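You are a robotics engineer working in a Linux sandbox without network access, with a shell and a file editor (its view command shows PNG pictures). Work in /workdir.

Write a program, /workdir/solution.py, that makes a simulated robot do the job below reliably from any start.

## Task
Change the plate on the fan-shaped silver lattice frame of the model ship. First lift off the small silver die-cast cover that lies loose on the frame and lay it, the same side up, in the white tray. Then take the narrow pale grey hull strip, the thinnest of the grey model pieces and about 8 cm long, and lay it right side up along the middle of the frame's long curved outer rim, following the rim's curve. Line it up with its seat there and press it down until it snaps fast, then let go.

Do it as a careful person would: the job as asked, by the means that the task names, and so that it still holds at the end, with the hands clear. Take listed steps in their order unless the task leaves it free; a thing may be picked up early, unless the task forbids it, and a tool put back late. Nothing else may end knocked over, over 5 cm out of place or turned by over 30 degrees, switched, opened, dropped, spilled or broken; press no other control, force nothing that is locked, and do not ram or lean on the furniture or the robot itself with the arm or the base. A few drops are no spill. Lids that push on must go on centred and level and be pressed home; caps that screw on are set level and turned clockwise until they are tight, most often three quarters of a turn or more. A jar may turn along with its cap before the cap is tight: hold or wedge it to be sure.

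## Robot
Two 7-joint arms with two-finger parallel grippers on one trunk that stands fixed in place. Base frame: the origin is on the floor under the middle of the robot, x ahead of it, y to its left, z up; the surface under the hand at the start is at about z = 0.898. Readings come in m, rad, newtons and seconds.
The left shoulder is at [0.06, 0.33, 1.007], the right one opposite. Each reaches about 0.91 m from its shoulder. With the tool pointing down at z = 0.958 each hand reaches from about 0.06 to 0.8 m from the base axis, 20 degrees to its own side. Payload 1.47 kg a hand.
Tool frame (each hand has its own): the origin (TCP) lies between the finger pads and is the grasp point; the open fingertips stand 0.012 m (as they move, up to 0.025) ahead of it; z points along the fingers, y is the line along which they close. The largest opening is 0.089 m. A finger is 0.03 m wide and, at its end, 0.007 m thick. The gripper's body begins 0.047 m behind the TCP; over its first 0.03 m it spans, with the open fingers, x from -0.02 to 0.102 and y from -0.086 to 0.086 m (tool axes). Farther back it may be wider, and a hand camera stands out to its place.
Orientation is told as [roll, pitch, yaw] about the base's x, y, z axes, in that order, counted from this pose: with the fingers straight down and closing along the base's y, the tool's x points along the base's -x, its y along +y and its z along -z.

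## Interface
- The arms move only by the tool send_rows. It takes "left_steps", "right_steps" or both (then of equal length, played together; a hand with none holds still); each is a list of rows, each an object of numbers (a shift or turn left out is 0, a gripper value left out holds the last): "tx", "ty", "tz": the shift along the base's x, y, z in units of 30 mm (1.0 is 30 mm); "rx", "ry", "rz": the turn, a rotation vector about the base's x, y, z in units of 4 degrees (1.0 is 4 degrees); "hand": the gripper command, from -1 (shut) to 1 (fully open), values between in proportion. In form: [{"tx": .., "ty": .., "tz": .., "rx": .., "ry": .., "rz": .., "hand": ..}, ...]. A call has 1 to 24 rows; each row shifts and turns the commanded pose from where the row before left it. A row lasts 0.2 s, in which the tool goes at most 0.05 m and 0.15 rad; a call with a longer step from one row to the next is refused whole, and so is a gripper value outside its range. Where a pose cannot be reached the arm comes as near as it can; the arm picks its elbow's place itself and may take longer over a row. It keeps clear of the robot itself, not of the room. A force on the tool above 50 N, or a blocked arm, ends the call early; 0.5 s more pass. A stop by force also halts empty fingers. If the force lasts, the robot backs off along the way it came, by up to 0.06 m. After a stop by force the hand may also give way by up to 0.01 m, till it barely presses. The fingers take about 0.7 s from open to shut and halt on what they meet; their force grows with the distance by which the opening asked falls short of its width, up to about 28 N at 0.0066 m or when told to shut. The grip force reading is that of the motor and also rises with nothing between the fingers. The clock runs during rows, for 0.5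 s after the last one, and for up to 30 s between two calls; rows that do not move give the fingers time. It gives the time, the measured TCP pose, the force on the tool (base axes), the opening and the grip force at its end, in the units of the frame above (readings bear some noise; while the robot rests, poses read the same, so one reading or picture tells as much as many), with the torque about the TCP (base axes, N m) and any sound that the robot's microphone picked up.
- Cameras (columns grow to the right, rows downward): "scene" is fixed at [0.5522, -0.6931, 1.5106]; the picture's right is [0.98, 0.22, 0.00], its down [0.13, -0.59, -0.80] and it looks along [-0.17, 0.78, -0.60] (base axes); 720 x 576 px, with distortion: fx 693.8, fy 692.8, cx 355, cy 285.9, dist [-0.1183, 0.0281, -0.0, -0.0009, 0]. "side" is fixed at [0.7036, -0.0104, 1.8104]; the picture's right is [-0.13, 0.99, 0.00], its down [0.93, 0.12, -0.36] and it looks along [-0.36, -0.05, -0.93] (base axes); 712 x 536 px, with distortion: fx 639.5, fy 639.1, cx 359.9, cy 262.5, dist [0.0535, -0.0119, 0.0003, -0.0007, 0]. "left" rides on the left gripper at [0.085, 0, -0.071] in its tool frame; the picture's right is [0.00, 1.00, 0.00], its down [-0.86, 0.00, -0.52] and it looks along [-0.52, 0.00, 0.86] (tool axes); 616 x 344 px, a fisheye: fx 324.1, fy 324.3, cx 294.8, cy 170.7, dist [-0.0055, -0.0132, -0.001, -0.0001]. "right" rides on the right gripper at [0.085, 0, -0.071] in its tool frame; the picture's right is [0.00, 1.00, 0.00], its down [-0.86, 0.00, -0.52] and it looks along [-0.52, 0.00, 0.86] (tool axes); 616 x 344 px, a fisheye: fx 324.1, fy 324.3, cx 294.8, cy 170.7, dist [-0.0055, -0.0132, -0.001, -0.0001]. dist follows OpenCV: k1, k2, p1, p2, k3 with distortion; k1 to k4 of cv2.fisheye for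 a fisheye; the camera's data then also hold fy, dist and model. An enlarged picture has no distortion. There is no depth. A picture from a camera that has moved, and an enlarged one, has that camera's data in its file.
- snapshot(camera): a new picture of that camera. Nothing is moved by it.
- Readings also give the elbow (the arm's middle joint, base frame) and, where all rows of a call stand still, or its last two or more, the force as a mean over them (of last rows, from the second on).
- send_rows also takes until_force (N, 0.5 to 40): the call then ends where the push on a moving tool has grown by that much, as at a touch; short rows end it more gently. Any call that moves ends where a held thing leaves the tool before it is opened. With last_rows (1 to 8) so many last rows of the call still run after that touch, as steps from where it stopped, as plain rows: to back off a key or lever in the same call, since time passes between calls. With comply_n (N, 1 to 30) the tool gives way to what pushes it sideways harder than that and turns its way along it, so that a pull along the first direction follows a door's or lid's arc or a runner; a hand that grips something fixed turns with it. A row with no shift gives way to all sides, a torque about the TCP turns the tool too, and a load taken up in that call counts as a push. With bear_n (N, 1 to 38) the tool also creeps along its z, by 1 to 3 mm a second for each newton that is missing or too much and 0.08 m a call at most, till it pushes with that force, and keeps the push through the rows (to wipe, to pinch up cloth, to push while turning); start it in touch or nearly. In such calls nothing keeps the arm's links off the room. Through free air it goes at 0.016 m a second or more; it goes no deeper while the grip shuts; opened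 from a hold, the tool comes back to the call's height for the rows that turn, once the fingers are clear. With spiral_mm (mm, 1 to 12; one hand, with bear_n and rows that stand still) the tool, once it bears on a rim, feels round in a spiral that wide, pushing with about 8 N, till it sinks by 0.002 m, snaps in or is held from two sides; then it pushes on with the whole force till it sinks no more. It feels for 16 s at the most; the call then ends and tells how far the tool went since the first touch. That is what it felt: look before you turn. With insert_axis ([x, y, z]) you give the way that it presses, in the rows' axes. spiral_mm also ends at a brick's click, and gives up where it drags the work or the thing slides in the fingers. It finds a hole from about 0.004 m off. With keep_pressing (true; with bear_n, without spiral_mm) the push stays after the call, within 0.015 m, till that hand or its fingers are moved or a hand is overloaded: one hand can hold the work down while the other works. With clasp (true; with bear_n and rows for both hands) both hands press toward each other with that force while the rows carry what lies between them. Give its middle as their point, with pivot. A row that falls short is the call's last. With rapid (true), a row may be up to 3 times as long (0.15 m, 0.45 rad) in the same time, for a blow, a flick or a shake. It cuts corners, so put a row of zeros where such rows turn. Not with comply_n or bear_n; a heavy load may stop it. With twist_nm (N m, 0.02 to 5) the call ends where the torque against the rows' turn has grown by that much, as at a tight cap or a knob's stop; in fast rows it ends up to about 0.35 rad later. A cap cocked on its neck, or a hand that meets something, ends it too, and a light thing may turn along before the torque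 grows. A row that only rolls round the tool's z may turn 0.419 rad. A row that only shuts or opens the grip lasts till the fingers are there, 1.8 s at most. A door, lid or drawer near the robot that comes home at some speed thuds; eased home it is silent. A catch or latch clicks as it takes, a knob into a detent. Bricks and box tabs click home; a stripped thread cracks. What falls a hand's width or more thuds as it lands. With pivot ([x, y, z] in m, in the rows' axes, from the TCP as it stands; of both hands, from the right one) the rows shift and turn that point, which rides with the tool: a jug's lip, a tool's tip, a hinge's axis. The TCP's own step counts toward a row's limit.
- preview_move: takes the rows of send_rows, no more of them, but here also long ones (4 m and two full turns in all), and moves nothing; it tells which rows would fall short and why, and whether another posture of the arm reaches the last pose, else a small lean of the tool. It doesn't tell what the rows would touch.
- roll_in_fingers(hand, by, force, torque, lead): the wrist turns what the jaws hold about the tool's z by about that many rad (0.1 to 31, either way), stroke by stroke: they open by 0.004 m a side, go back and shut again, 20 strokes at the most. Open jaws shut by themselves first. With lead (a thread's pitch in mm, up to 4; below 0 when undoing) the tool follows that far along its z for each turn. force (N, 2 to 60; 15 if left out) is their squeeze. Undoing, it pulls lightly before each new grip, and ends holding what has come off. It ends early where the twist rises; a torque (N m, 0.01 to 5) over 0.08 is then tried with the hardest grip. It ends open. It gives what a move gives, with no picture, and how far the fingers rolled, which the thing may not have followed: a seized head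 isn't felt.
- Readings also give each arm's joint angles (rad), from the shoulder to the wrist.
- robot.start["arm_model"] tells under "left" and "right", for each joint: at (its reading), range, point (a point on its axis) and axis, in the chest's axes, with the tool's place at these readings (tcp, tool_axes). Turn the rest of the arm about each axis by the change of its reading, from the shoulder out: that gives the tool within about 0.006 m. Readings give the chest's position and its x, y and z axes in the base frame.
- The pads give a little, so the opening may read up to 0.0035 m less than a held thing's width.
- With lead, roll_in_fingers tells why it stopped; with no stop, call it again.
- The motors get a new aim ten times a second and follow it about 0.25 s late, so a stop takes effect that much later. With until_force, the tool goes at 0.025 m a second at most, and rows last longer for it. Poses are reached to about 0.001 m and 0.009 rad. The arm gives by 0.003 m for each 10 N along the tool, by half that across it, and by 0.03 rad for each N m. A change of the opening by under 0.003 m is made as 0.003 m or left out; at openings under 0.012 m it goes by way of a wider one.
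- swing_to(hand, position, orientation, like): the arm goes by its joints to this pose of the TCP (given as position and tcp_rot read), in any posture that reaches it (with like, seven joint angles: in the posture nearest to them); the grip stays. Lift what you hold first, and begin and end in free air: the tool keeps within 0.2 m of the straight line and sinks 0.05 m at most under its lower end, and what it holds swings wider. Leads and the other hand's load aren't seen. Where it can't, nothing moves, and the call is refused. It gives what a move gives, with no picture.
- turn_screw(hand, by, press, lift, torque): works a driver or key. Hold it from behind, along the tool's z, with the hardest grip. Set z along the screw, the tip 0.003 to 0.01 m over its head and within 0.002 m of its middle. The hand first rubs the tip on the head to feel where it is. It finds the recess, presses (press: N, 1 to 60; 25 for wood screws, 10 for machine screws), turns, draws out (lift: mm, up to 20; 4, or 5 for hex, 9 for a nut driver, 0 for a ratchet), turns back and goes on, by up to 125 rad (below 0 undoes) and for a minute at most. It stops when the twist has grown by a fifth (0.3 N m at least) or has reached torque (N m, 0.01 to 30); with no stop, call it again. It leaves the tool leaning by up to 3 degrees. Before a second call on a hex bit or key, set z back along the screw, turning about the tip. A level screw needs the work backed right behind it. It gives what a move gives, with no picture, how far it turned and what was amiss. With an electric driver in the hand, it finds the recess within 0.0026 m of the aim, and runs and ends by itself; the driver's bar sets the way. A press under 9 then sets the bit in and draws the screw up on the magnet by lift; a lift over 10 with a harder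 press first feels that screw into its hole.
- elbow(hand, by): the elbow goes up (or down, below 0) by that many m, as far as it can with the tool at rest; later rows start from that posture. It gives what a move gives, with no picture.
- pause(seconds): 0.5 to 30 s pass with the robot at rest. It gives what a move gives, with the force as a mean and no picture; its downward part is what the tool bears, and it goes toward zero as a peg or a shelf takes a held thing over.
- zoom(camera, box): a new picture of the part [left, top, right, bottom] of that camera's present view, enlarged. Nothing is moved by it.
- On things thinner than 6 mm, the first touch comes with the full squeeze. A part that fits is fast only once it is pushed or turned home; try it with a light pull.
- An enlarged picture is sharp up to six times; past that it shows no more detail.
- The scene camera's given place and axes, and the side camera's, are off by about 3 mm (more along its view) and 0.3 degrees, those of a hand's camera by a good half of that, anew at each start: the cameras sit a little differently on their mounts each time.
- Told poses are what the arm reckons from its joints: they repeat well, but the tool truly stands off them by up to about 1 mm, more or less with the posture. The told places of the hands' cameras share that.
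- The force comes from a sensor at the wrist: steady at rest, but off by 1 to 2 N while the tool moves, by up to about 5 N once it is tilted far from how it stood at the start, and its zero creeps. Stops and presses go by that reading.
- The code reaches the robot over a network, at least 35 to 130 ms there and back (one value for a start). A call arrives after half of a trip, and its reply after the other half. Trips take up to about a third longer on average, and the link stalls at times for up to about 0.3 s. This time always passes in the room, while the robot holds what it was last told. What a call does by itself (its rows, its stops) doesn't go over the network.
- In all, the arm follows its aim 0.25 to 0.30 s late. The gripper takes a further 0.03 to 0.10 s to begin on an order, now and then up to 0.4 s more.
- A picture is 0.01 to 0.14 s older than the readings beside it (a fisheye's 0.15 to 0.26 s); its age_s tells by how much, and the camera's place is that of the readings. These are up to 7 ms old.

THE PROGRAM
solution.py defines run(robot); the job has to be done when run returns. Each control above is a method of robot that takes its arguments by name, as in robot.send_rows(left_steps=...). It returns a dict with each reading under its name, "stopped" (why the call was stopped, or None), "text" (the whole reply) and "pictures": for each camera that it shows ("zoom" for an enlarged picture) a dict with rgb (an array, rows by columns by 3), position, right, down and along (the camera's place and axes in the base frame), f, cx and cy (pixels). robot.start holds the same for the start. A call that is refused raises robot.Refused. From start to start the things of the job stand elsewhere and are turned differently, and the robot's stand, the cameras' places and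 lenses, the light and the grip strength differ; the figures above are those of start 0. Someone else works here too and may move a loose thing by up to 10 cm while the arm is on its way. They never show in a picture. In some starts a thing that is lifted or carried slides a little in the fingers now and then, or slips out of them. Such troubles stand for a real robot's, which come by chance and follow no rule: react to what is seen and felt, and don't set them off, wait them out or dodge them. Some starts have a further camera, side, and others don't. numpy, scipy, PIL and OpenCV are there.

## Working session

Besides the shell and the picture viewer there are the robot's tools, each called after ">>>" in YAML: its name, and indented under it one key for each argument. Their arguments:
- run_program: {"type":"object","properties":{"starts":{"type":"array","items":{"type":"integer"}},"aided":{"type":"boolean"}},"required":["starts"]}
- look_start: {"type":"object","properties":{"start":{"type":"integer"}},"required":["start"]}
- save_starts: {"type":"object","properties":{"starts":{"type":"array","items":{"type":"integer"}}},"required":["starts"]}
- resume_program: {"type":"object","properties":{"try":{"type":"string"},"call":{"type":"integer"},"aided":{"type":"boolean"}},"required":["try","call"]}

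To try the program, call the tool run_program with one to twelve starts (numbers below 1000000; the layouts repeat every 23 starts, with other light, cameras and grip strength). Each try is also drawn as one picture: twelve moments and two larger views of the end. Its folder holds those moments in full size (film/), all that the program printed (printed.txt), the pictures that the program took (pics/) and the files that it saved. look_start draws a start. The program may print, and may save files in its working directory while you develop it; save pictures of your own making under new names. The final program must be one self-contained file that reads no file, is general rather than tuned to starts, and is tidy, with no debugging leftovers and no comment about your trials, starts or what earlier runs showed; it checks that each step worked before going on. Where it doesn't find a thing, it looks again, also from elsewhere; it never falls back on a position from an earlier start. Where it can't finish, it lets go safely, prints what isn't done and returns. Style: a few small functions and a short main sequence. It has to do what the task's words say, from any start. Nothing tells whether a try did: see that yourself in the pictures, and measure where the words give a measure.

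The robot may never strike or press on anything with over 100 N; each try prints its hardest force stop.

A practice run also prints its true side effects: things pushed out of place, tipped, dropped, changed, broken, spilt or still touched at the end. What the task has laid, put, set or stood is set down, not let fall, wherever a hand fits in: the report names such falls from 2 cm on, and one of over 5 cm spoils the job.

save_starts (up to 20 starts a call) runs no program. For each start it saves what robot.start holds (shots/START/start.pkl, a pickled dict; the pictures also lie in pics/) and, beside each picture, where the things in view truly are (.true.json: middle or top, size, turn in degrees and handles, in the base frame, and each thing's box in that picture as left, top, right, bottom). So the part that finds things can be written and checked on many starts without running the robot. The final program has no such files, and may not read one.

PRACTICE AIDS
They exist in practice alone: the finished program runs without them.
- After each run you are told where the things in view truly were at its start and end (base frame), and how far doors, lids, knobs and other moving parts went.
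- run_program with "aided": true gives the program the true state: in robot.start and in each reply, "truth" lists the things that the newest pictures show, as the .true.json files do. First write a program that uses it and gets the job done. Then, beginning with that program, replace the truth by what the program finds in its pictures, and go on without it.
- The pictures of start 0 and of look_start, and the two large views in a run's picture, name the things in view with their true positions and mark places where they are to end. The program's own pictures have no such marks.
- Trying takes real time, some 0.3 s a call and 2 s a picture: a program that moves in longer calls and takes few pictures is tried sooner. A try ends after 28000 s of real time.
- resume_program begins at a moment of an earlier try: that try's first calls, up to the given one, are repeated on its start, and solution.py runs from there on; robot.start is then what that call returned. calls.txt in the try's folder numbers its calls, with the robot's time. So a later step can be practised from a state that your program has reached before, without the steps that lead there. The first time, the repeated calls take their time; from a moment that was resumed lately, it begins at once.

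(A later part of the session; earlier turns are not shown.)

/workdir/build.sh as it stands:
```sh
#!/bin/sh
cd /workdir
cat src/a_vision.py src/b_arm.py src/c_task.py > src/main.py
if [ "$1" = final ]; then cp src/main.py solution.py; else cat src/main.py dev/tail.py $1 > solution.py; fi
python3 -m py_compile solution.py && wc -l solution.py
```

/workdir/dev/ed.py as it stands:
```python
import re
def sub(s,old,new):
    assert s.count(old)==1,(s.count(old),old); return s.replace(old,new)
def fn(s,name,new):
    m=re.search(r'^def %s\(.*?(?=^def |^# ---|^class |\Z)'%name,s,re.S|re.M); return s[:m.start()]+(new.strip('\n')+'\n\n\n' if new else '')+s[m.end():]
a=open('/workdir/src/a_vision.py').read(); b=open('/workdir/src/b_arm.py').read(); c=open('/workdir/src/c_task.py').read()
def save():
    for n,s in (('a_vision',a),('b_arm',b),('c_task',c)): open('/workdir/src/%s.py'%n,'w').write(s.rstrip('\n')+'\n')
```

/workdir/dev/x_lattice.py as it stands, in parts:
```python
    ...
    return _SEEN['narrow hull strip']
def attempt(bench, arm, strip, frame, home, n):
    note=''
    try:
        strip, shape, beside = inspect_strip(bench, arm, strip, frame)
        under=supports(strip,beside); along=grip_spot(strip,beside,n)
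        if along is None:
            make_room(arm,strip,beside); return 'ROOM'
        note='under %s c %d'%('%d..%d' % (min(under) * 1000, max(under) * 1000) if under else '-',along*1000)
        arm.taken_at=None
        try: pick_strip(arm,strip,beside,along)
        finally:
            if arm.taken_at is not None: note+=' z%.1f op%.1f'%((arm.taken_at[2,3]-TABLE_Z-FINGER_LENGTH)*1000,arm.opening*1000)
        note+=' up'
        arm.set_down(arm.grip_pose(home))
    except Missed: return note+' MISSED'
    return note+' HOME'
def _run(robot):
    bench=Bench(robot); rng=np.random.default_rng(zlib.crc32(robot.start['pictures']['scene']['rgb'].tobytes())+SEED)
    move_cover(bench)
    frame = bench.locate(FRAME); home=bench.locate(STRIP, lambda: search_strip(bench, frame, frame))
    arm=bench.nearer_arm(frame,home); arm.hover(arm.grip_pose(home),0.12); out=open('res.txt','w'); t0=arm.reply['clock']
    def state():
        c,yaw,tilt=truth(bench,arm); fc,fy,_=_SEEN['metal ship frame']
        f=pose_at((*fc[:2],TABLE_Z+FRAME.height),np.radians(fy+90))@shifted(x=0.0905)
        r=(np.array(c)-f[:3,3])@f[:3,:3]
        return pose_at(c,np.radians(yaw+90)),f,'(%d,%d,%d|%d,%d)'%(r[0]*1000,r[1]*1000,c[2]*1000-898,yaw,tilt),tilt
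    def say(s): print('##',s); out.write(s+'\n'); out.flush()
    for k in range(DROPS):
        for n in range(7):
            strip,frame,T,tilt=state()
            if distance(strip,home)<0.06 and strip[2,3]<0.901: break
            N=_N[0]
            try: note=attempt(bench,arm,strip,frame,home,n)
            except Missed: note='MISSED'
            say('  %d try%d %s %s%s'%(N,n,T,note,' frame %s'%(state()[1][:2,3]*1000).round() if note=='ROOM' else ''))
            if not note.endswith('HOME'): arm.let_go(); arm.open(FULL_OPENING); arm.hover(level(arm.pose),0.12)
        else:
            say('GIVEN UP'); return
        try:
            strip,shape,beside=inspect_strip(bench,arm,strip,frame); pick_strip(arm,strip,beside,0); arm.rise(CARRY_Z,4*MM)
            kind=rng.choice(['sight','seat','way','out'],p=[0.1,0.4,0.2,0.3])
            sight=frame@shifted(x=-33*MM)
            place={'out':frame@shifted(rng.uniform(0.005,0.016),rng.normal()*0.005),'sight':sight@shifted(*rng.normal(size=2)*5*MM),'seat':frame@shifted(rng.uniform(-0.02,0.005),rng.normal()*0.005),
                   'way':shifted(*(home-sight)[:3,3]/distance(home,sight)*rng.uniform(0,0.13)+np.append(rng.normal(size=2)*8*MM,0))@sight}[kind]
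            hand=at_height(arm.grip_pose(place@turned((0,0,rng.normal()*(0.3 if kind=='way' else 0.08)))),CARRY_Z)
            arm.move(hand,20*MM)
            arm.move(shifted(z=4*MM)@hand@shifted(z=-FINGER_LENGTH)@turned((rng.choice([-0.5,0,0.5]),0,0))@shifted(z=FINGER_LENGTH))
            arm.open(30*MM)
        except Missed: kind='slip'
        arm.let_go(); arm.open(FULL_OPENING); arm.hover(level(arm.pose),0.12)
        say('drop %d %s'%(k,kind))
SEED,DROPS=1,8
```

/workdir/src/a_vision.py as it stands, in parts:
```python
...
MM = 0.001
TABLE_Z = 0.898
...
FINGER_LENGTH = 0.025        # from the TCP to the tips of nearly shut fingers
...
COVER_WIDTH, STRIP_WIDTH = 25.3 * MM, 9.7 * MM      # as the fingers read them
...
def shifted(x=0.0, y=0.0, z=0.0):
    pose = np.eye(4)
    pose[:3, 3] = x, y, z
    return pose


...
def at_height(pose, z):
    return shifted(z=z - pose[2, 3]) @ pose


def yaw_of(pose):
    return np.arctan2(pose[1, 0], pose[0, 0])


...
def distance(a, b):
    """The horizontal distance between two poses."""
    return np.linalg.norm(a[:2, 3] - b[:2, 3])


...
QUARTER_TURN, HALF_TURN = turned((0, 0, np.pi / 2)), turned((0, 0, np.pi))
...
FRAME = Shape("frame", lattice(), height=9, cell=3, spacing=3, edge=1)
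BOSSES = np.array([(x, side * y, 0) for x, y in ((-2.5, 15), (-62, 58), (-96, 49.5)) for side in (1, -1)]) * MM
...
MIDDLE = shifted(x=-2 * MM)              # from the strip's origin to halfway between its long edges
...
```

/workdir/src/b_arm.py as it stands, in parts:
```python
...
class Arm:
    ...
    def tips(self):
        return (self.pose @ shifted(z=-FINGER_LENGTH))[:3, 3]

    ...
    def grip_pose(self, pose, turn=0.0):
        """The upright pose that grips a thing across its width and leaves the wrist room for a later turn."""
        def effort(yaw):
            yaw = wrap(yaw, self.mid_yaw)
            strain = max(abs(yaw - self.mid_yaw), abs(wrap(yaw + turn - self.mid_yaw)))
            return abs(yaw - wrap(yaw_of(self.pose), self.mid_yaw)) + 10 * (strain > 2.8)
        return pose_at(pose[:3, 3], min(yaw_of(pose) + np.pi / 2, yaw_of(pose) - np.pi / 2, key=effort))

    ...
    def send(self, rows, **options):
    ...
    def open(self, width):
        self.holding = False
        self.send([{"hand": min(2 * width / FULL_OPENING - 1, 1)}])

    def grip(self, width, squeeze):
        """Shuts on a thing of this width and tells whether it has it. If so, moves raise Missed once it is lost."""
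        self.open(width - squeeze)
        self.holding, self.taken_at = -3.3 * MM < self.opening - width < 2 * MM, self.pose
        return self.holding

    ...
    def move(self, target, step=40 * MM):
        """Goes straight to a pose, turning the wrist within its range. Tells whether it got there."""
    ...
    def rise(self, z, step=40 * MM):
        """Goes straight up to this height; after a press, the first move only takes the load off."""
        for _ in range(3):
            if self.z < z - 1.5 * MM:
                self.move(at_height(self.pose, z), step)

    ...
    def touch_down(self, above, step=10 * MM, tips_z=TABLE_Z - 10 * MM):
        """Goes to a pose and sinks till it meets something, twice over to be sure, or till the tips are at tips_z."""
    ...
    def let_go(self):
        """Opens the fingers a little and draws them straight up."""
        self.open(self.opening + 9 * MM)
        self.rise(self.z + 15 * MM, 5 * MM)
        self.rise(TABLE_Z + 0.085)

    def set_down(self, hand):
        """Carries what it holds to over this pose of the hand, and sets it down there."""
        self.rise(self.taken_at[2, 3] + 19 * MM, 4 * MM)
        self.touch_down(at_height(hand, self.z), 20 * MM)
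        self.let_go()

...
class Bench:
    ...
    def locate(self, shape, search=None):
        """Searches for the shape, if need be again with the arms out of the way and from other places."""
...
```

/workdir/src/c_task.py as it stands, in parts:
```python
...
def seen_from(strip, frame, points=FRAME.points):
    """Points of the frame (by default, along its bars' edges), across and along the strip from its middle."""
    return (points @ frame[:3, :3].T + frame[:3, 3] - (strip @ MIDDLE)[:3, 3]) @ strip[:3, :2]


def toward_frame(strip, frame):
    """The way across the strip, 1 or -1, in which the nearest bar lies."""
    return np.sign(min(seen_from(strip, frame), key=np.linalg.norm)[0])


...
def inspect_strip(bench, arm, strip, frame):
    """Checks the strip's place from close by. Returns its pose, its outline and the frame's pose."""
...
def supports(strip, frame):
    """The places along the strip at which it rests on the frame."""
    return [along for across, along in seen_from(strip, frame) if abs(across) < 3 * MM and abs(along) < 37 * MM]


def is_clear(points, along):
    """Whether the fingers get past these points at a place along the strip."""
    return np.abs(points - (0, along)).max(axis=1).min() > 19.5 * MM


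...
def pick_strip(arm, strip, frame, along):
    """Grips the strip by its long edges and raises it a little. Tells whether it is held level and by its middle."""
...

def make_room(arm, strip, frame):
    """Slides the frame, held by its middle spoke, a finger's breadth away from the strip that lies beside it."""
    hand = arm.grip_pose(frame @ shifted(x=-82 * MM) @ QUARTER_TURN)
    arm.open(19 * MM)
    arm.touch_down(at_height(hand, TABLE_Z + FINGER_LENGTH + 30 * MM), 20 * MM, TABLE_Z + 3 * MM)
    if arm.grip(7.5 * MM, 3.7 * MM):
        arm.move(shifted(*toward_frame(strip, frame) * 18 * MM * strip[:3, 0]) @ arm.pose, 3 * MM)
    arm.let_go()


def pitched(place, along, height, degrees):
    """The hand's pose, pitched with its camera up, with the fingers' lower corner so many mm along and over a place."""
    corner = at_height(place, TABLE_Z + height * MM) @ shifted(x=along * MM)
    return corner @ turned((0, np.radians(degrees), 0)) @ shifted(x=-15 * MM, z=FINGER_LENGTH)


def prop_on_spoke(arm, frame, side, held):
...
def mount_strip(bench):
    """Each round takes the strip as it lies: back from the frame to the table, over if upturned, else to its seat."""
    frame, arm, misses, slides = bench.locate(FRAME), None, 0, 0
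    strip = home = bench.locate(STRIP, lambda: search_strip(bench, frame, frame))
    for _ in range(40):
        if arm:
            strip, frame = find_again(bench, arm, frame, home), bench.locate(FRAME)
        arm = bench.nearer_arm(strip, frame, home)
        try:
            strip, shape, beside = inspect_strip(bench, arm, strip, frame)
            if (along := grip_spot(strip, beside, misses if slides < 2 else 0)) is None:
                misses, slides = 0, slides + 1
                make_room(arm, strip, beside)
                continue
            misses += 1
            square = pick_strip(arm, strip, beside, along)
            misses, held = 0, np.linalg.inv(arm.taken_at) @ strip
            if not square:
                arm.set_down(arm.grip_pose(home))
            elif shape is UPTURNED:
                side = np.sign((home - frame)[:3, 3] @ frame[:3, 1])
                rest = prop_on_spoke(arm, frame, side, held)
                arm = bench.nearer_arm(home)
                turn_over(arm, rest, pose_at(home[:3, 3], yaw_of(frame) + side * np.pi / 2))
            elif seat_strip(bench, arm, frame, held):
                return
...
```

```bash
cd /workdir; python3 - <<'E'
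exec(open('dev/ed.py').read())
c=fn(c,'is_clear','''def gap(points, along):
    """How near these points come, across or along the strip, to a place on it."""
    return np.abs(points - (0, along)).max(axis=1).min()


def free_spots(strip, frame, aside=0.0):
    """The places along the strip at which the fingers can get down between the bars, if it lay so far aside."""
    bars, room = seen_from(strip, frame) - (aside, 0), 19.5 * MM if supports(strip, frame) else 26 * MM
    return [along for along in np.arange(-24, 25, 3) * MM if gap(bars, along) > room]
''')
c=fn(c,'grip_spot','''def raised_spot(strip, frame):
    """The place along the strip where it is raised and where the fingers can stand on plain bars beside it."""
    bars, bosses, under = seen_from(strip, frame), seen_from(strip, frame, BOSSES), supports(strip, frame) or [0]

    def cost(along):
        on_bar = np.all(np.abs(np.abs(bars - (0, along)) - (12.5 * MM, 0)) < (3.5 * MM, 14 * MM), axis=1).any()
        faults = gap(bosses, along) < 19.5 * MM, not on_bar, np.abs(under - along).min() > 14 * MM
        return abs(along - np.clip(2 * np.median(under), -27 * MM, 27 * MM)) + np.dot(faults, (30, 40, 40)) * MM

    return min(np.arange(-42, 43, 3) * MM, key=cost)


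def straddle(arm, strip, frame):
    """Lowers the fingers on either side of the strip as far as they go. Returns their place along it."""
    along = min(free_spots(strip, frame), key=abs, default=raised_spot(strip, frame))
    hand = arm.grip_pose(strip @ MIDDLE @ shifted(y=along), yaw_of(frame) - yaw_of(strip))
    arm.open(19 * MM)
    arm.touch_down(at_height(hand, TABLE_Z + FINGER_LENGTH + 20 * MM))
    return along
''')
c=fn(c,'pick_strip','''def pick_strip(arm, strip, frame):
    """Grips the strip by its long edges and raises it a little. Tells whether it is held level and by its middle."""
    unloaded, along = arm.load, straddle(arm, strip, frame)
    arm.send([{"tz": -0.6 * MM / 0.03}])
    if not arm.grip(STRIP_WIDTH, 3.7 * MM):
        raise Missed
    deep = arm.tips[2] < TABLE_Z + 2 * MM and arm.opening > STRIP_WIDTH - 2 * MM
    arm.rise(arm.z + 19 * MM, 4 * MM)
    if arm.load > unloaded + 1.7:       # the frame comes up with it
        arm.set_down(arm.taken_at)
        raise Missed
    return deep and along == 0 and not supports(strip, frame)
''')
c=fn(c,'make_room','''def make_room(arm, strip, frame):
    """Shoves the strip over the bars to the middle of a cell or, if it lies on the table, slides the frame away."""
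    across = strip[:3, 0]
    if supports(strip, frame):
        aside = min((x for x in np.arange(-27, 28, 3) * MM if free_spots(strip, frame, x)), default=9 * MM,
                    key=lambda x: abs(x) + 0.3 * x * across @ frame[:3, 0])
        straddle(arm, strip, frame)
        arm.move(shifted(*(aside + np.sign(aside) * 7 * MM) * across) @ arm.pose, 2 * MM)
    else:
        spoke = arm.grip_pose(frame @ shifted(x=-82 * MM) @ QUARTER_TURN)
        arm.open(19 * MM)
        arm.touch_down(at_height(spoke, TABLE_Z + FINGER_LENGTH + 30 * MM), 20 * MM, TABLE_Z + 3 * MM)
        if arm.grip(7.5 * MM, 3.7 * MM):
            arm.move(shifted(*toward_frame(strip, frame) * 22 * MM * across) @ arm.pose, 3 * MM)
    arm.let_go()
''')
c=sub(c,"frame, arm, misses, slides = bench.locate(FRAME), None, 0, 0","frame, arm, missed, shoves = bench.locate(FRAME), None, False, 0")
i,j=c.index("            if (along := grip_spot"),c.index("            if not square:")
c=c[:i]+'''            if shoves < 2 and not free_spots(strip, beside) and (missed or not supports(strip, beside)):
                missed, shoves = False, shoves + 1
                make_room(arm, strip, beside)
                continue
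            missed = True
            square = pick_strip(arm, strip, beside)
            missed, held = False, np.linalg.inv(arm.taken_at) @ strip
'''+c[j:]
save()
s=open('dev/x_lattice.py').read()
i,j=s.index('def attempt'),s.index('def _run')
s=s[:i]+'''def attempt(bench, arm, strip, frame, home, n):
    note=''
    try:
        strip, shape, beside = inspect_strip(bench, arm, strip, frame)
        under=supports(strip,beside); free=free_spots(strip,beside)
        note='under %s %s %d'%('%d..%d' % (min(under) * 1000, max(under) * 1000) if under else '-','free' if free else 'c',min(free,key=abs,default=raised_spot(strip,beside))*1000)
        if not free and (n%2==0 or not under):
            make_room(arm,strip,beside); return note+' ROOM'
        arm.taken_at=None
        try: pick_strip(arm,strip,beside)
        finally:
            if arm.taken_at is not None: note+=' z%.1f op%.1f'%((arm.taken_at[2,3]-TABLE_Z-FINGER_LENGTH)*1000,arm.opening*1000)
        note+=' up'
        arm.set_down(arm.grip_pose(home))
    except Missed: return note+' MISSED'
    return note+' HOME'
'''+s[j:]
s=s.replace("pick_strip(arm,strip,beside,0)","pick_strip(arm,strip,beside)")
s=s.replace("p=[0.1,0.4,0.2,0.3]","p=[0.1,0.35,0.55,0.0]").replace("rng.uniform(-0.02,0.005)","rng.uniform(-0.022,-0.003)")
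s=s.replace("if note=='ROOM'","if note.endswith('ROOM')").replace("' frame %s'%(state()[1][:2,3]*1000).round()","' frame moved %d'%(distance(state()[1],frame)*1000)")
s=s.replace("for n in range(7)","for n in range(6)").replace("SEED,DROPS=1,8","SEED,DROPS=2,8")
open('dev/x_lattice.py','w').write(s)
E
./build.sh dev/x_lattice.py
```

```text
1023 solution.py
```

>>> run_program:
  starts: [2,4,7,9,10,3]
  aided: true

```text
start 2: the program ran to its end; ended at 470 s after 341 calls; force stops 0; side effects: none; picture: runs/088_start2/film.png
truly, at the start (base frame, m): die-cast hull cover middle [0.421, -0.193, 0.912], turned -90.0 degrees; parts tray top [0.67, -0.05, 0.903], turned -90.0 degrees; metal ship frame middle [0.39, -0.192, 0.903], turned -90.0 degrees; narrow hull strip middle [0.399, 0.148, 0.899], turned -90.0 degrees; starboard frame screw middle [0.309, -0.236, 0.913], turned to -0.0 degrees (shut 0.0, open 3240.0); port frame screw middle [0.309, -0.148, 0.913], turned to -0.0 degrees (shut 0.0, open 3240.0); tweezers middle [0.646, 0.08, 0.905], turned -21.0 degrees; tweezers leg middle [0.641, 0.088, 0.905], turned to -0.0 degrees (shut 0.0, open 5.0); phone middle [0.645, 0.243, 0.906], turned -96.0 degrees; parts tray middle [0.67, -0.05, 0.91], turned -90.0 degrees; remote number 9 key middle [0.701, 0.16, 0.917], slid to -0.0 (shut 0.0, open 0.001); measuring cup middle [0.714, 0.11, 0.916], turned -90.0 degrees; remote number 8 key middle [0.704, 0.17, 0.917], slid to -0.0 (shut 0.0, open 0.001); remote number 6 key middle [0.711, 0.157, 0.917], slid to -0.0 (shut 0.0, open 0.001); remote number 7 key middle [0.707, 0.181, 0.917], slid to -0.0 (shut 0.0, open 0.001); remote number 5 key middle [0.714, 0.167, 0.917],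 slid to -0.0 (shut 0.0, open 0.001)
truly, at the end (base frame, m): die-cast hull cover middle [0.666, -0.047, 0.909], turned -92.0 degrees; parts tray top [0.67, -0.05, 0.903], turned -90.0 degrees; metal ship frame middle [0.363, -0.206, 0.903], turned -83.0 degrees; narrow hull strip middle [0.409, 0.141, 0.899], turned -94.0 degrees; tweezers middle [0.646, 0.08, 0.905], turned -21.0 degrees; tweezers leg middle [0.641, 0.088, 0.905], turned to -0.0 degrees (shut 0.0, open 5.0); phone middle [0.645, 0.243, 0.906], turned -96.0 degrees; cable clip middle [0.607, 0.355, 0.906], turned -62.0 degrees; remote number 9 key middle [0.701, 0.16, 0.917], slid to -0.0 (shut 0.0, open 0.001); remote number 8 key middle [0.704, 0.17, 0.917], slid to -0.0 (shut 0.0, open 0.001); remote number 7 key middle [0.707, 0.181, 0.917], slid to -0.0 (shut 0.0, open 0.001); remote number 6 key middle [0.711, 0.157, 0.917], slid to -0.0 (shut 0.0, open 0.001); remote number 5 key middle [0.714, 0.167, 0.917], slid to -0.0 (shut 0.0, open 0.001); measuring cup middle [0.714, 0.11, 0.916], turned -90.0 degrees; remote number 4 key middle [0.717, 0.177, 0.917], slid to -0.0 (shut 0.0, open 0.001); remote number 3 key middle [0.721, 0.154, 0.917], slid to -0.0 (shut 0.0, open 0.001)
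truly, parts that move: starboard frame screw turns from 0 (shut) to 3240 (open) degrees: -0 at the start, -0 to -0 on the way, 0 at the end; port frame screw turns from 0 (shut) to 3240 (open) degrees: -0 at the start, -0 to -0 on the way, 0 at the end; tweezers leg turns from 0 (shut) to 5 (open) degrees: -0 at the start, -0 to -0 on the way, -0 at the end; remote number 9 key slides from 0 (shut) to 1 (open) mm: -0 at the start, -0 to -0 on the way, -0 at the end; remote number 8 key slides from 0 (shut) to 1 (open) mm: -0 at the start, -0 to -0 on the way, -0 at the end; remote number 6 key slides from 0 (shut) to 1 (open) mm: -0 at the start, -0 to -0 on the way, -0 at the end; remote number 7 key slides from 0 (shut) to 1 (open) mm: -0 at the start, -0 to -0 on the way, -0 at the end; remote number 5 key slides from 0 (shut) to 1 (open) mm: -0 at the start, -0 to -0 on the way, -0 at the end
slips 0 short 0

start 4: the program ran to its end; ended at 650 s after 472 calls; force stops 0; side effects: none; picture: runs/088_start4/film.png
truly, at the start (base frame, m): die-cast hull cover middle [0.421, -0.161, 0.912], turned -90.0 degrees; parts tray top [0.67, 0.0, 0.903], turned -90.0 degrees; metal ship frame middle [0.39, -0.16, 0.903], turned -90.0 degrees; narrow hull strip middle [0.399, 0.198, 0.899], turned -90.0 degrees; strip of black tape middle [0.599, -0.161, 0.9], turned -90.0 degrees; nipper handle middle [0.661, -0.177, 0.904], turned to -0.0 degrees (shut 0.0, open 16.0); tweezers middle [0.646, 0.13, 0.905], turned -21.0 degrees; tweezers leg middle [0.641, 0.138, 0.905], turned to -0.0 degrees (shut 0.0, open 5.0); computer mouse middle [0.661, -0.287, 0.918], turned -78.0 degrees; parts tray middle [0.67, 0.0, 0.91], turned -90.0 degrees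; sprue nippers middle [0.707, -0.18, 0.904], turned -106.0 degrees; phone middle [0.645, 0.293, 0.906], turned -96.0 degrees; remote number 9 key middle [0.701, 0.21, 0.917], slid to -0.0 (shut 0.0, open 0.001); measuring cup middle [0.714, 0.16, 0.916], turned -90.0 degrees; model holder stand middle [0.61, -0.442, 0.93], turned -90.0 degrees; remote number 8 key middle [0.704, 0.22, 0.917], slid to -0.0 (shut 0.0, open 0.001)
truly, at the end (base frame, m): die-cast hull cover middle [0.668, 0.002, 0.909], turned -93.0 degrees; parts tray top [0.67, 0.0, 0.903], turned -90.0 degrees; metal ship frame middle [0.395, -0.158, 0.903], turned -92.0 degrees; narrow hull strip middle [0.44, -0.114, 0.905], turned -97.0 degrees; port frame screw middle [0.316, -0.111, 0.913], turned to 0.0 degrees (shut 0.0, open 3240.0); strip of black tape middle [0.599, -0.161, 0.9], turned -90.0 degrees; nipper handle middle [0.661, -0.177, 0.904], turned to -0.0 degrees (shut 0.0, open 16.0); parts tray middle [0.67, 0.0, 0.91], turned -90.0 degrees; computer mouse middle [0.661, -0.287, 0.918], turned -78.0 degrees; sprue nippers middle [0.707, -0.18, 0.904], turned -106.0 degrees; tweezers middle [0.646, 0.13, 0.905], turned -21.0 degrees; large deck panel middle [0.765, -0.134, 0.905], turned -18.0 degrees; tweezers leg middle [0.641, 0.138, 0.905], turned to -0.0 degrees (shut 0.0, open 5.0); pink sanding stick middle [0.651, -0.385, 0.902], turned -28.0 degrees; short sanding stick middle [0.677, -0.38, 0.901], turned -33.0 degrees; model holder stand middle [0.61, -0.442, 0.93], turned -90.0 degrees
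truly, parts that move: nipper handle turns from 0 (shut) to 16 (open) degrees: -0 at the start, -0 to -0 on the way, -0 at the end; tweezers leg turns from 0 (shut) to 5 (open) degrees: -0 at the start, -0 to -0 on the way, -0 at the end; remote number 9 key slides from 0 (shut) to 1 (open) mm: -0 at the start, -0 to -0 on the way, -0 at the end; remote number 8 key slides from 0 (shut) to 1 (open) mm: -0 at the start, -0 to -0 on the way, -0 at the end; work light key slides from 0 (shut) to 1 (open) mm: -0 at the start, -0 to -0 on the way, -0 at the end; port frame screw turns from 0 (shut) to 3240 (open) degrees: -0 at the start, -0 to -0 on the way, 0 at the end; starboard frame screw turns from 0 (shut) to 3240 (open) degrees: -0 at the start, -0 to -0 on the way, 0 at the end; torch button slides from 0 (shut) to 2 (open) mm: -0 at the start, -0 to -0 on the way, -0 at the end
slips 0 short 0

start 7: the program ran to its end; ended at 637 s after 478 calls; force stops 0; side effects: none; picture: runs/088_start7/film.png
truly, at the start (base frame, m): die-cast hull cover middle [0.319, -0.151, 0.912], turned -90.0 degrees; parts tray top [0.62, -0.1, 0.903], turned -90.0 degrees; metal ship frame middle [0.288, -0.15, 0.903], turned -90.0 degrees; starboard frame screw middle [0.207, -0.194, 0.913], turned to -0.0 degrees (shut 0.0, open 3240.0); narrow hull strip middle [0.349, 0.098, 0.899], turned -90.0 degrees; strip of black tape middle [0.549, -0.261, 0.9], turned -90.0 degrees; port frame screw middle [0.207, -0.106, 0.913], turned to -0.0 degrees (shut 0.0, open 3240.0); nipper handle middle [0.611, -0.277, 0.904], turned to -0.0 degrees (shut 0.0, open 16.0); computer mouse middle [0.611, -0.387, 0.918], turned -78.0 degrees; tweezers leg middle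 [0.591, 0.038, 0.905], turned to -0.0 degrees (shut 0.0, open 5.0); tweezers middle [0.596, 0.03, 0.905], turned -21.0 degrees; phone middle [0.595, 0.193, 0.906], turned -96.0 degrees; window insert middle [0.599, -0.452, 0.901], turned -19.0 degrees; sprue nippers middle [0.657, -0.28, 0.904], turned -106.0 degrees; window insert middle [0.609, -0.453, 0.901], turned -7.0 degrees; model holder stand middle [0.56, -0.542, 0.93], turned -90.0 degrees
truly, at the end (base frame, m): die-cast hull cover middle [0.626, -0.096, 0.909], turned -92.0 degrees; parts tray top [0.62, -0.1, 0.903], turned -90.0 degrees; metal ship frame middle [0.284, -0.135, 0.903], turned -101.0 degrees; narrow hull strip middle [0.35, 0.067, 0.899], turned -87.0 degrees; tweezers middle [0.596, 0.03, 0.905], turned -21.0 degrees; tweezers leg middle [0.591, 0.038, 0.905], turned to -0.0 degrees (shut 0.0, open 5.0); phone middle [0.595, 0.193, 0.906], turned -96.0 degrees; cable clip middle [0.557, 0.305, 0.906], turned -62.0 degrees; remote number 9 key middle [0.651, 0.11, 0.917], slid to -0.0 (shut 0.0, open 0.001); bridge deck middle [0.348, 0.613, 0.907], turned -90.0 degrees; remote number 8 key middle [0.654, 0.12, 0.917], slid to -0.0 (shut 0.0, open 0.001); remote number 7 key middle [0.657, 0.131, 0.917], slid to -0.0 (shut 0.0, open 0.001); remote number 6 key middle [0.661, 0.107, 0.917], slid to -0.0 (shut 0.0, open 0.001); remote number 5 key middle [0.664, 0.117, 0.917], slid to -0.0 (shut 0.0, open 0.001); measuring cup middle [0.664, 0.06, 0.916], turned -90.0 degrees; remote number 4 key middle [0.667, 0.127, 0.917], slid to -0.0 (shut 0.0, open 0.001)
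truly, parts that move: starboard frame screw turns from 0 (shut) to 3240 (open) degrees: -0 at the start, -0 to -0 on the way, 0 at the end; port frame screw turns from 0 (shut) to 3240 (open) degrees: -0 at the start, -0 to -0 on the way, 0 at the end; nipper handle turns from 0 (shut) to 16 (open) degrees: -0 at the start, -0 to -0 on the way, -0 at the end; tweezers leg turns from 0 (shut) to 5 (open) degrees: -0 at the start, -0 to -0 on the way, -0 at the end; work light key slides from 0 (shut) to 1 (open) mm: -0 at the start, -0 to -0 on the way, -0 at the end; work light dimmer key slides from 0 (shut) to 1 (open) mm: -0 at the start, -0 to -0 on the way, -0 at the end; remote number 9 key slides from 0 (shut) to 1 (open) mm: -0 at the start, -0 to -0 on the way, -0 at the end; remote number 6 key slides from 0 (shut) to 1 (open) mm: -0 at the start, -0 to -0 on the way, -0 at the end
slips 4 short 0

start 9: the program ran to its end; ended at 426 s after 315 calls; force stops 0; side effects: spine strip tipped; picture: runs/088_start9/film.png
truly, at the start (base frame, m): die-cast hull cover middle [0.48, -0.101, 0.912], turned -90.0 degrees; parts tray top [0.67, -0.05, 0.903], turned -90.0 degrees; metal ship frame middle [0.449, -0.1, 0.903], turned -90.0 degrees; narrow hull strip middle [0.399, 0.148, 0.899], turned -90.0 degrees; tweezers middle [0.646, 0.08, 0.905], turned -21.0 degrees; tweezers leg middle [0.641, 0.088, 0.905], turned to -0.0 degrees (shut 0.0, open 5.0); strip of black tape middle [0.599, -0.211, 0.9], turned -90.0 degrees; phone middle [0.645, 0.243, 0.906], turned -96.0 degrees; cable clip middle [0.607, 0.355, 0.906], turned -62.0 degrees; remote number 9 key middle [0.701, 0.16, 0.917], slid to -0.0 (shut 0.0, open 0.001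); remote number 8 key middle [0.704, 0.17, 0.917], slid to -0.0 (shut 0.0, open 0.001); remote number 7 key middle [0.707, 0.181, 0.917], slid to -0.0 (shut 0.0, open 0.001); remote number 6 key middle [0.711, 0.157, 0.917], slid to -0.0 (shut 0.0, open 0.001); remote number 5 key middle [0.714, 0.167, 0.917], slid to -0.0 (shut 0.0, open 0.001); measuring cup middle [0.714, 0.11, 0.916], turned -90.0 degrees; nipper handle middle [0.661, -0.227, 0.904], turned to -0.0 degrees (shut 0.0, open 16.0)
truly, at the end (base frame, m): die-cast hull cover middle [0.675, -0.052, 0.909], turned 89.0 degrees; parts tray top [0.67, -0.05, 0.903], turned -90.0 degrees; metal ship frame middle [0.423, -0.076, 0.903], turned -104.0 degrees; narrow hull strip middle [0.491, -0.112, 0.915], turned -123.0 degrees; strip of black tape middle [0.599, -0.211, 0.9], turned -90.0 degrees; starboard frame screw middle [0.334, -0.099, 0.913], turned to 0.0 degrees (shut 0.0, open 3240.0); port frame screw middle [0.356, -0.013, 0.913], turned to 0.0 degrees (shut 0.0, open 3240.0); parts tray middle [0.67, -0.05, 0.91], turned -90.0 degrees; nipper handle middle [0.661, -0.227, 0.904], turned to -0.0 degrees (shut 0.0, open 16.0); tweezers middle [0.646, 0.08, 0.905], turned -21.0 degrees; tweezers leg middle [0.641, 0.088, 0.905], turned to -0.0 degrees (shut 0.0, open 5.0); sprue nippers middle [0.707, -0.23, 0.904], turned -106.0 degrees; computer mouse middle [0.661, -0.337, 0.918], turned -78.0 degrees; large deck panel middle [0.765, -0.184, 0.905], turned -18.0 degrees; measuring cup middle [0.714, 0.11, 0.916], turned -90.0 degrees; bridge deck middle [0.398, 0.663, 0.907], turned -90.0 degrees
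truly, parts that move: tweezers leg turns from 0 (shut) to 5 (open) degrees: -0 at the start, -0 to -0 on the way, -0 at the end; remote number 9 key slides from 0 (shut) to 1 (open) mm: -0 at the start, -0 to -0 on the way, -0 at the end; remote number 8 key slides from 0 (shut) to 1 (open) mm: -0 at the start, -0 to -0 on the way, -0 at the end; remote number 7 key slides from 0 (shut) to 1 (open) mm: -0 at the start, -0 to -0 on the way, -0 at the end; remote number 6 key slides from 0 (shut) to 1 (open) mm: -0 at the start, -0 to -0 on the way, -0 at the end; remote number 5 key slides from 0 (shut) to 1 (open) mm: -0 at the start, -0 to -0 on the way, -0 at the end; nipper handle turns from 0 (shut) to 16 (open) degrees: -0 at the start, -0 to -0 on the way, -0 at the end; work light key slides from 0 (shut) to 1 (open) mm: -0 at the start, -0 to -0 on the way, -0 at the end
slips 0 short 0

start 10: the program ran to its end; ended at 660 s after 464 calls; force stops 0; side effects: none; picture: runs/088_start10/film.png
truly, at the start (base frame, m): die-cast hull cover middle [0.458, -0.051, 0.912], turned -90.0 degrees; parts tray top [0.67, 0.0, 0.903], turned -90.0 degrees; metal ship frame middle [0.427, -0.05, 0.903], turned -90.0 degrees; narrow hull strip middle [0.399, 0.198, 0.899], turned -90.0 degrees; strip of black tape middle [0.599, -0.161, 0.9], turned -90.0 degrees; tweezers middle [0.646, 0.13, 0.905], turned -21.0 degrees; tweezers leg middle [0.641, 0.138, 0.905], turned to -0.0 degrees (shut 0.0, open 5.0); nipper handle middle [0.661, -0.177, 0.904], turned to -0.0 degrees (shut 0.0, open 16.0); phone middle [0.645, 0.293, 0.906], turned -96.0 degrees; parts tray middle [0.67, 0.0, 0.91], turned -90.0 degrees; computer mouse middle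 [0.661, -0.287, 0.918], turned -78.0 degrees; remote number 9 key middle [0.701, 0.211, 0.917], slid to -0.0 (shut 0.0, open 0.001); cable clip middle [0.607, 0.405, 0.906], turned -62.0 degrees; remote number 8 key middle [0.704, 0.221, 0.917], slid to -0.0 (shut 0.0, open 0.001); remote number 7 key middle [0.707, 0.231, 0.917], slid to -0.0 (shut 0.0, open 0.001); sprue nippers middle [0.707, -0.18, 0.904], turned -106.0 degrees
truly, at the end (base frame, m): die-cast hull cover middle [0.668, 0.001, 0.909], turned -92.0 degrees; parts tray top [0.67, 0.0, 0.903], turned -90.0 degrees; metal ship frame middle [0.412, -0.048, 0.903], turned -93.0 degrees; narrow hull strip middle [0.511, -0.059, 0.899], turned -102.0 degrees; strip of black tape middle [0.599, -0.161, 0.9], turned -90.0 degrees; parts tray middle [0.67, 0.0, 0.91], turned -90.0 degrees; nipper handle middle [0.661, -0.177, 0.904], turned to -0.0 degrees (shut 0.0, open 16.0); tweezers middle [0.646, 0.13, 0.905], turned -21.0 degrees; tweezers leg middle [0.641, 0.138, 0.905], turned to -0.0 degrees (shut 0.0, open 5.0); sprue nippers middle [0.707, -0.18, 0.904], turned -106.0 degrees; large deck panel middle [0.765, -0.134, 0.905], turned -18.0 degrees; computer mouse middle [0.661, -0.287, 0.918], turned -78.0 degrees; measuring cup middle [0.714, 0.16, 0.916], turned -90.0 degrees; wooden stick middle [0.723, 0.178, 0.911], turned 141.0 degrees; long screwdriver middle [0.693, 0.196, 0.904], turned 156.0 degrees; remote number 9 key middle [0.701, 0.211, 0.917], slid to -0.0 (shut 0.0, open 0.001)
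truly, parts that move: tweezers leg turns from 0 (shut) to 5 (open) degrees: -0 at the start, -0 to -0 on the way, -0 at the end; nipper handle turns from 0 (shut) to 16 (open) degrees: -0 at the start, -0 to -0 on the way, -0 at the end; remote number 9 key slides from 0 (shut) to 1 (open) mm: -0 at the start, -0 to -0 on the way, -0 at the end; remote number 8 key slides from 0 (shut) to 1 (open) mm: -0 at the start, -0 to -0 on the way, -0 at the end; remote number 7 key slides from 0 (shut) to 1 (open) mm: -0 at the start, -0 to -0 on the way, -0 at the end; work light key slides from 0 (shut) to 1 (open) mm: -0 at the start, -0 to -0 on the way, -0 at the end; port frame screw turns from 0 (shut) to 3240 (open) degrees: -0 at the start, -0 to -0 on the way, 0 at the end; starboard frame screw turns from 0 (shut) to 3240 (open) degrees: -0 at the start, -0 to -0 on the way, 0 at the end
slips 1 short 3

start 3: the program ran to its end; ended at 419 s after 319 calls; force stops 0; side effects: spine strip tipped; picture: runs/088_start3/film.png
truly, at the start (base frame, m): die-cast hull cover middle [0.511, -0.101, 0.912], turned -90.0 degrees; parts tray top [0.72, -0.05, 0.903], turned -90.0 degrees; metal ship frame middle [0.48, -0.1, 0.903], turned -90.0 degrees; narrow hull strip middle [0.449, 0.148, 0.899], turned -90.0 degrees; strip of black tape middle [0.649, -0.211, 0.9], turned -90.0 degrees; nipper handle middle [0.711, -0.227, 0.904], turned to -0.0 degrees (shut 0.0, open 16.0); parts tray middle [0.72, -0.05, 0.91], turned -90.0 degrees; tweezers middle [0.696, 0.08, 0.905], turned -21.0 degrees; tweezers leg middle [0.691, 0.088, 0.905], turned to -0.0 degrees (shut 0.0, open 5.0)
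truly, at the end (base frame, m): die-cast hull cover middle [0.72, -0.057, 0.909], turned 90.0 degrees; parts tray top [0.72, -0.05, 0.903], turned -90.0 degrees; metal ship frame middle [0.478, -0.103, 0.903], turned -90.0 degrees; narrow hull strip middle [0.512, -0.016, 0.906], turned -94.0 degrees; port frame screw middle [0.398, -0.058, 0.913], turned to 0.0 degrees (shut 0.0, open 3240.0); tweezers middle [0.696, 0.08, 0.905], turned -21.0 degrees; tweezers leg middle [0.691, 0.088, 0.905], turned to -0.0 degrees (shut 0.0, open 5.0); parts tray middle [0.72, -0.05, 0.91], turned -90.0 degrees; strip of black tape middle [0.649, -0.211, 0.9], turned -90.0 degrees; measuring cup middle [0.764, 0.11, 0.916], turned -90.0 degrees; nipper handle middle [0.711, -0.227, 0.904], turned to -0.0 degrees (shut 0.0, open 16.0); remote number 9 key middle [0.751, 0.16, 0.917], slid to -0.0 (shut 0.0, open 0.001); wooden stick middle [0.773, 0.127, 0.911], turned 141.0 degrees; long screwdriver middle [0.743, 0.146, 0.904], turned 156.0 degrees; phone middle [0.695, 0.243, 0.906], turned -96.0 degrees; remote control middle [0.794, 0.158, 0.908], turned -107.0 degrees
truly, parts that move: nipper handle turns from 0 (shut) to 16 (open) degrees: -0 at the start, -0 to -0 on the way, -0 at the end; tweezers leg turns from 0 (shut) to 5 (open) degrees: -0 at the start, -0 to -0 on the way, -0 at the end; work light key slides from 0 (shut) to 1 (open) mm: -0 at the start, -0 to -0 on the way, -0 at the end; remote number 9 key slides from 0 (shut) to 1 (open) mm: -0 at the start, -0 to -0 on the way, -0 at the end; port frame screw turns from 0 (shut) to 3240 (open) degrees: -0 at the start, -0 to -0 on the way, 0 at the end; starboard frame screw turns from 0 (shut) to 3240 (open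) degrees: -0 at the start, -0 to -0 on the way, 0 at the end; torch button slides from 0 (shut) to 2 (open) mm: -0 at the start, -0 to -0 on the way, -0 at the end; remote number 8 key slides from 0 (shut) to 1 (open) mm: -0 at the start, -0 to -0 on the way, -0 at the end
slips 1 short 0
```

```bash
cd /workdir; for d in runs/088_*; do echo "== $d"; grep -v "^drop" $d/res.txt; done
```

```text
== runs/088_start10
  60 try0 (-46,104,6|-53,15) under 23..31 c 27 ROOM frame moved 0
  78 try1 (-47,102,6|-46,14) under 24..33 c 27 z8.9 op8.0 up HOME
  117 try0 (-56,78,7|-85,16) under -34..-14 c -42 ROOM frame moved 0
  135 try1 (-55,80,7|-68,18) under -22..-14 c -27 z10.7 op7.1 up MISSED
  173 try0 (-3,5,10|-93,3) under -36..36 c 3 ROOM frame moved 2
  192 try1 (-22,6,9|-92,18) under -11..-3 c -15 z9.0 op9.2 up MISSED
  231 try0 (-13,5,9|-81,20) under -34..0 c -42 ROOM frame moved 15
  249 try1 (-11,4,9|-88,19) under -13..-6 c -21 z10.3 op8.8 up MISSED
  294 try0 (-21,12,8|-100,12) under -21..-12 c -27 ROOM frame moved 0
  312 try1 (-33,10,8|-119,12) under -20..-9 c -24 z9.0 op8.8 up HOME
  350 try0 (-58,98,10|-92,9) under -36..33 c 27 ROOM frame moved 0
  368 try1 (-48,98,10|-103,30) under 22..35 c 27 z9.0 op8.4 up HOME
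  407 try0 (-60,110,8|-55,16) under 7..15 c 24 ROOM frame moved 0
  425 try1 (-56,111,7|-61,16) under 8..16 free -12 z-0.2 op9.7 up HOME
== runs/088_start2
  71 try0 (-47,107,6|-105,18) under 20..32 c 27 ROOM frame moved 0
  89 try1 (-48,107,6|-105,165) under -32..-20 c -27 z9.2 op8.6 up MISSED
  129 try0 (-27,-1,10|-83,178) under -1..6 free -24 z1.1 op9.0 up HOME
  167 try0 (-29,85,7|-69,18) under -25..-17 c -27 ROOM frame moved 0
  185 try1 (-33,85,7|-83,16) under -26..-18 c -27 z9.2 op8.6 up MISSED
  225 try0 (-5,-2,12|-83,0) under -35..28 c -36 ROOM frame moved 27
  243 try1 (-5,-1,12|-75,0) under -36..36 c 36 z0.3 op17.9 MISSED
  265 try2 (-4,-2,12|-85,0) under -36..36 c -12 ROOM frame moved 28
  283 try3 (-4,-1,12|-86,0) under -34..35 c -36 z0.0 op18.3 MISSED
  305 try4 (-4,-1,12|-83,0) under -34..34 c 0 ROOM frame moved 21
  323 try5 (-5,-1,12|-83,0) under -35..36 c 6 z9.4 op9.7 up HOME
GIVEN UP
== runs/088_start3
  65 try0 (-26,43,6|-107,20) under 17..34 c 27 ROOM frame moved 0
  83 try1 (-20,41,6|-112,9) under 16..32 c 27 z8.5 op8.4 up HOME
  122 try0 (-34,-23,7|-66,171) under -27..-18 c -27 ROOM frame moved 0
  140 try1 (-45,-28,7|-60,160) under -32..-9 c -27 z8.5 op8.8 up HOME
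  179 try0 (-48,17,10|-67,177) under -32..27 c -21 ROOM frame moved 2
  197 try1 (-56,12,10|-50,178) under -7..27 c 24 z8.5 op8.0 up HOME
  234 try0 (-55,90,7|-99,168) under -35..31 c -21 ROOM frame moved 0
  252 try1 (-55,89,7|-98,168) under -35..36 c 15 z8.4 op6.0 MISSED
  268 try2 (-56,87,8|-94,94)  MISSED
  281 try3 (-56,87,8|-94,94)  MISSED
  294 try4 (-56,87,8|-94,94)  MISSED
  307 try5 (-56,87,8|-94,94)  MISSED
GIVEN UP
== runs/088_start4
  59 try0 (-34,86,9|-96,10) under -29..36 c 27 ROOM frame moved 2
  77 try1 (-29,84,9|-93,10) under -25..29 c -27 z9.4 op5.9 MISSED
  93 try2 (-30,84,10|-95,14) under -27..36 c 27 ROOM frame moved 1
  111 try3 (-22,85,10|-105,2) under -24..20 c 12 z8.1 op9.7 up HOME
  150 try0 (-45,82,7|-107,13) under -30..36 c -9 ROOM frame moved 0
  168 try1 (-40,81,7|-100,14) under -24..-15 c -6 z8.6 op8.6 up MISSED
  208 try0 (-29,41,6|-91,169) under -26..-18 free 9 z-0.8 op9.7 up HOME
  246 try0 (-21,-9,9|-88,167) under -11..-3 c -15 ROOM frame moved 0
  264 try1 (-36,-14,8|-87,168) under -19..-11 c -27 z8.3 op9.0 up HOME
  303 try0 (-19,-8,9|-95,166) under -4..2 c -3 ROOM frame moved 0
  321 try1 (-30,-13,8|-90,168) under -16..-9 free 12 z0.2 op9.4 up HOME
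  359 try0 (-48,75,8|-81,168) under 12..19 c 27 ROOM frame moved 0
  377 try1 (-48,77,8|-72,168) under 13..21 c 27 z8.3 op8.6 up HOME
  416 try0 (-38,83,7|-44,21) under -33..-22 c -27 ROOM frame moved 0
  434 try1 (-32,91,6|-42,13) under -36..-25 c -27 z8.3 op8.2 up HOME
== runs/088_start7
  60 try0 (-31,5,9|-90,18) under -13..-5 free 15 z0.5 op9.2 up HOME
  96 try0 (-31,97,10|-105,177) under -24..31 c -24 ROOM frame moved 0
  114 try1 (-38,98,10|-96,175) under -35..33 c -27 z8.5 op8.4 up HOME
  151 try0 (-24,135,7|-89,156) under 15..35 free -24 z-0.7 op9.2 up HOME
  189 try0 (-24,65,10|-124,178) under -21..6 c -12 ROOM frame moved 0
  207 try1 (-33,71,10|-117,177) under -33..14 c 3 z8.6 op9.2 up HOME
  246 try0 (-6,-6,11|-90,166) under -35..36 c 6 ROOM frame moved 1
  264 try1 (-29,-11,9|-90,167) under -7..0 free 21 z0.7 op9.6 up HOME
  302 try0 (-37,91,10|-110,15) under -31..32 c 27 ROOM frame moved 0
  320 try1 (-29,80,10|-126,0) under -33..23 c -18 z9.0 op9.6 up MISSED
  339 try2 (-24,169,5|-107,15) under - free 0 z-0.4 op10.0 up HOME
  375 try0 (-18,73,10|-86,13) under -11..34 c 18 ROOM frame moved 7
  393 try1 (-18,74,10|-90,13) under -11..35 c 15 z-0.2 op12.0 MISSED
  409 try2 (-14,72,10|-95,8) under -14..34 c 27 ROOM frame moved 0
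  427 try3 (-8,71,9|-152,12) under -17..0 c -24 z9.6 op5.2 MISSED
  443 try4 (-6,71,9|-155,22) under -17..0 c -24 ROOM frame moved 0
  461 try5 (0,70,8|-137,18) under -20..-9 free 24 z-0.6 op8.8 up HOME
GIVEN UP
== runs/088_start9
  58 try0 (-64,37,10|-120,9) under -2..32 c 36 ROOM frame moved 0
  76 try1 (-54,30,9|-130,27) under -36..-2 c -24 z12.7 op3.0 MISSED
  93 try2 (-44,26,7|-128,164) under 17..28 c 27 ROOM frame moved 0
  111 try3 (-49,34,8|-133,162) under -34..22 c 27 z8.5 op9.2 up HOME
  149 try0 (-17,-8,9|-104,165) under -34..2 c -39 ROOM frame moved 0
  167 try1 (-18,-8,9|-105,165) under -35..-1 c -21 z9.4 op8.9 up HOME
  206 try0 (-11,-4,10|-96,175) under -36..1 c -27 ROOM frame moved 15
  224 try1 (-10,-5,10|-95,175) under -36..2 c -27 z-0.4 op20.0 MISSED
  246 try2 (-9,-6,10|-110,164) under -36..0 c -39 ROOM frame moved 0
  268 try3 (-10,-7,9|-97,166) under -35..0 c -42 z-0.6 op16.6 MISSED
  290 try4 (-15,-18,17|-123,151)  MISSED
  303 try5 (-15,-18,17|-123,151)  MISSED
GIVEN UP
```

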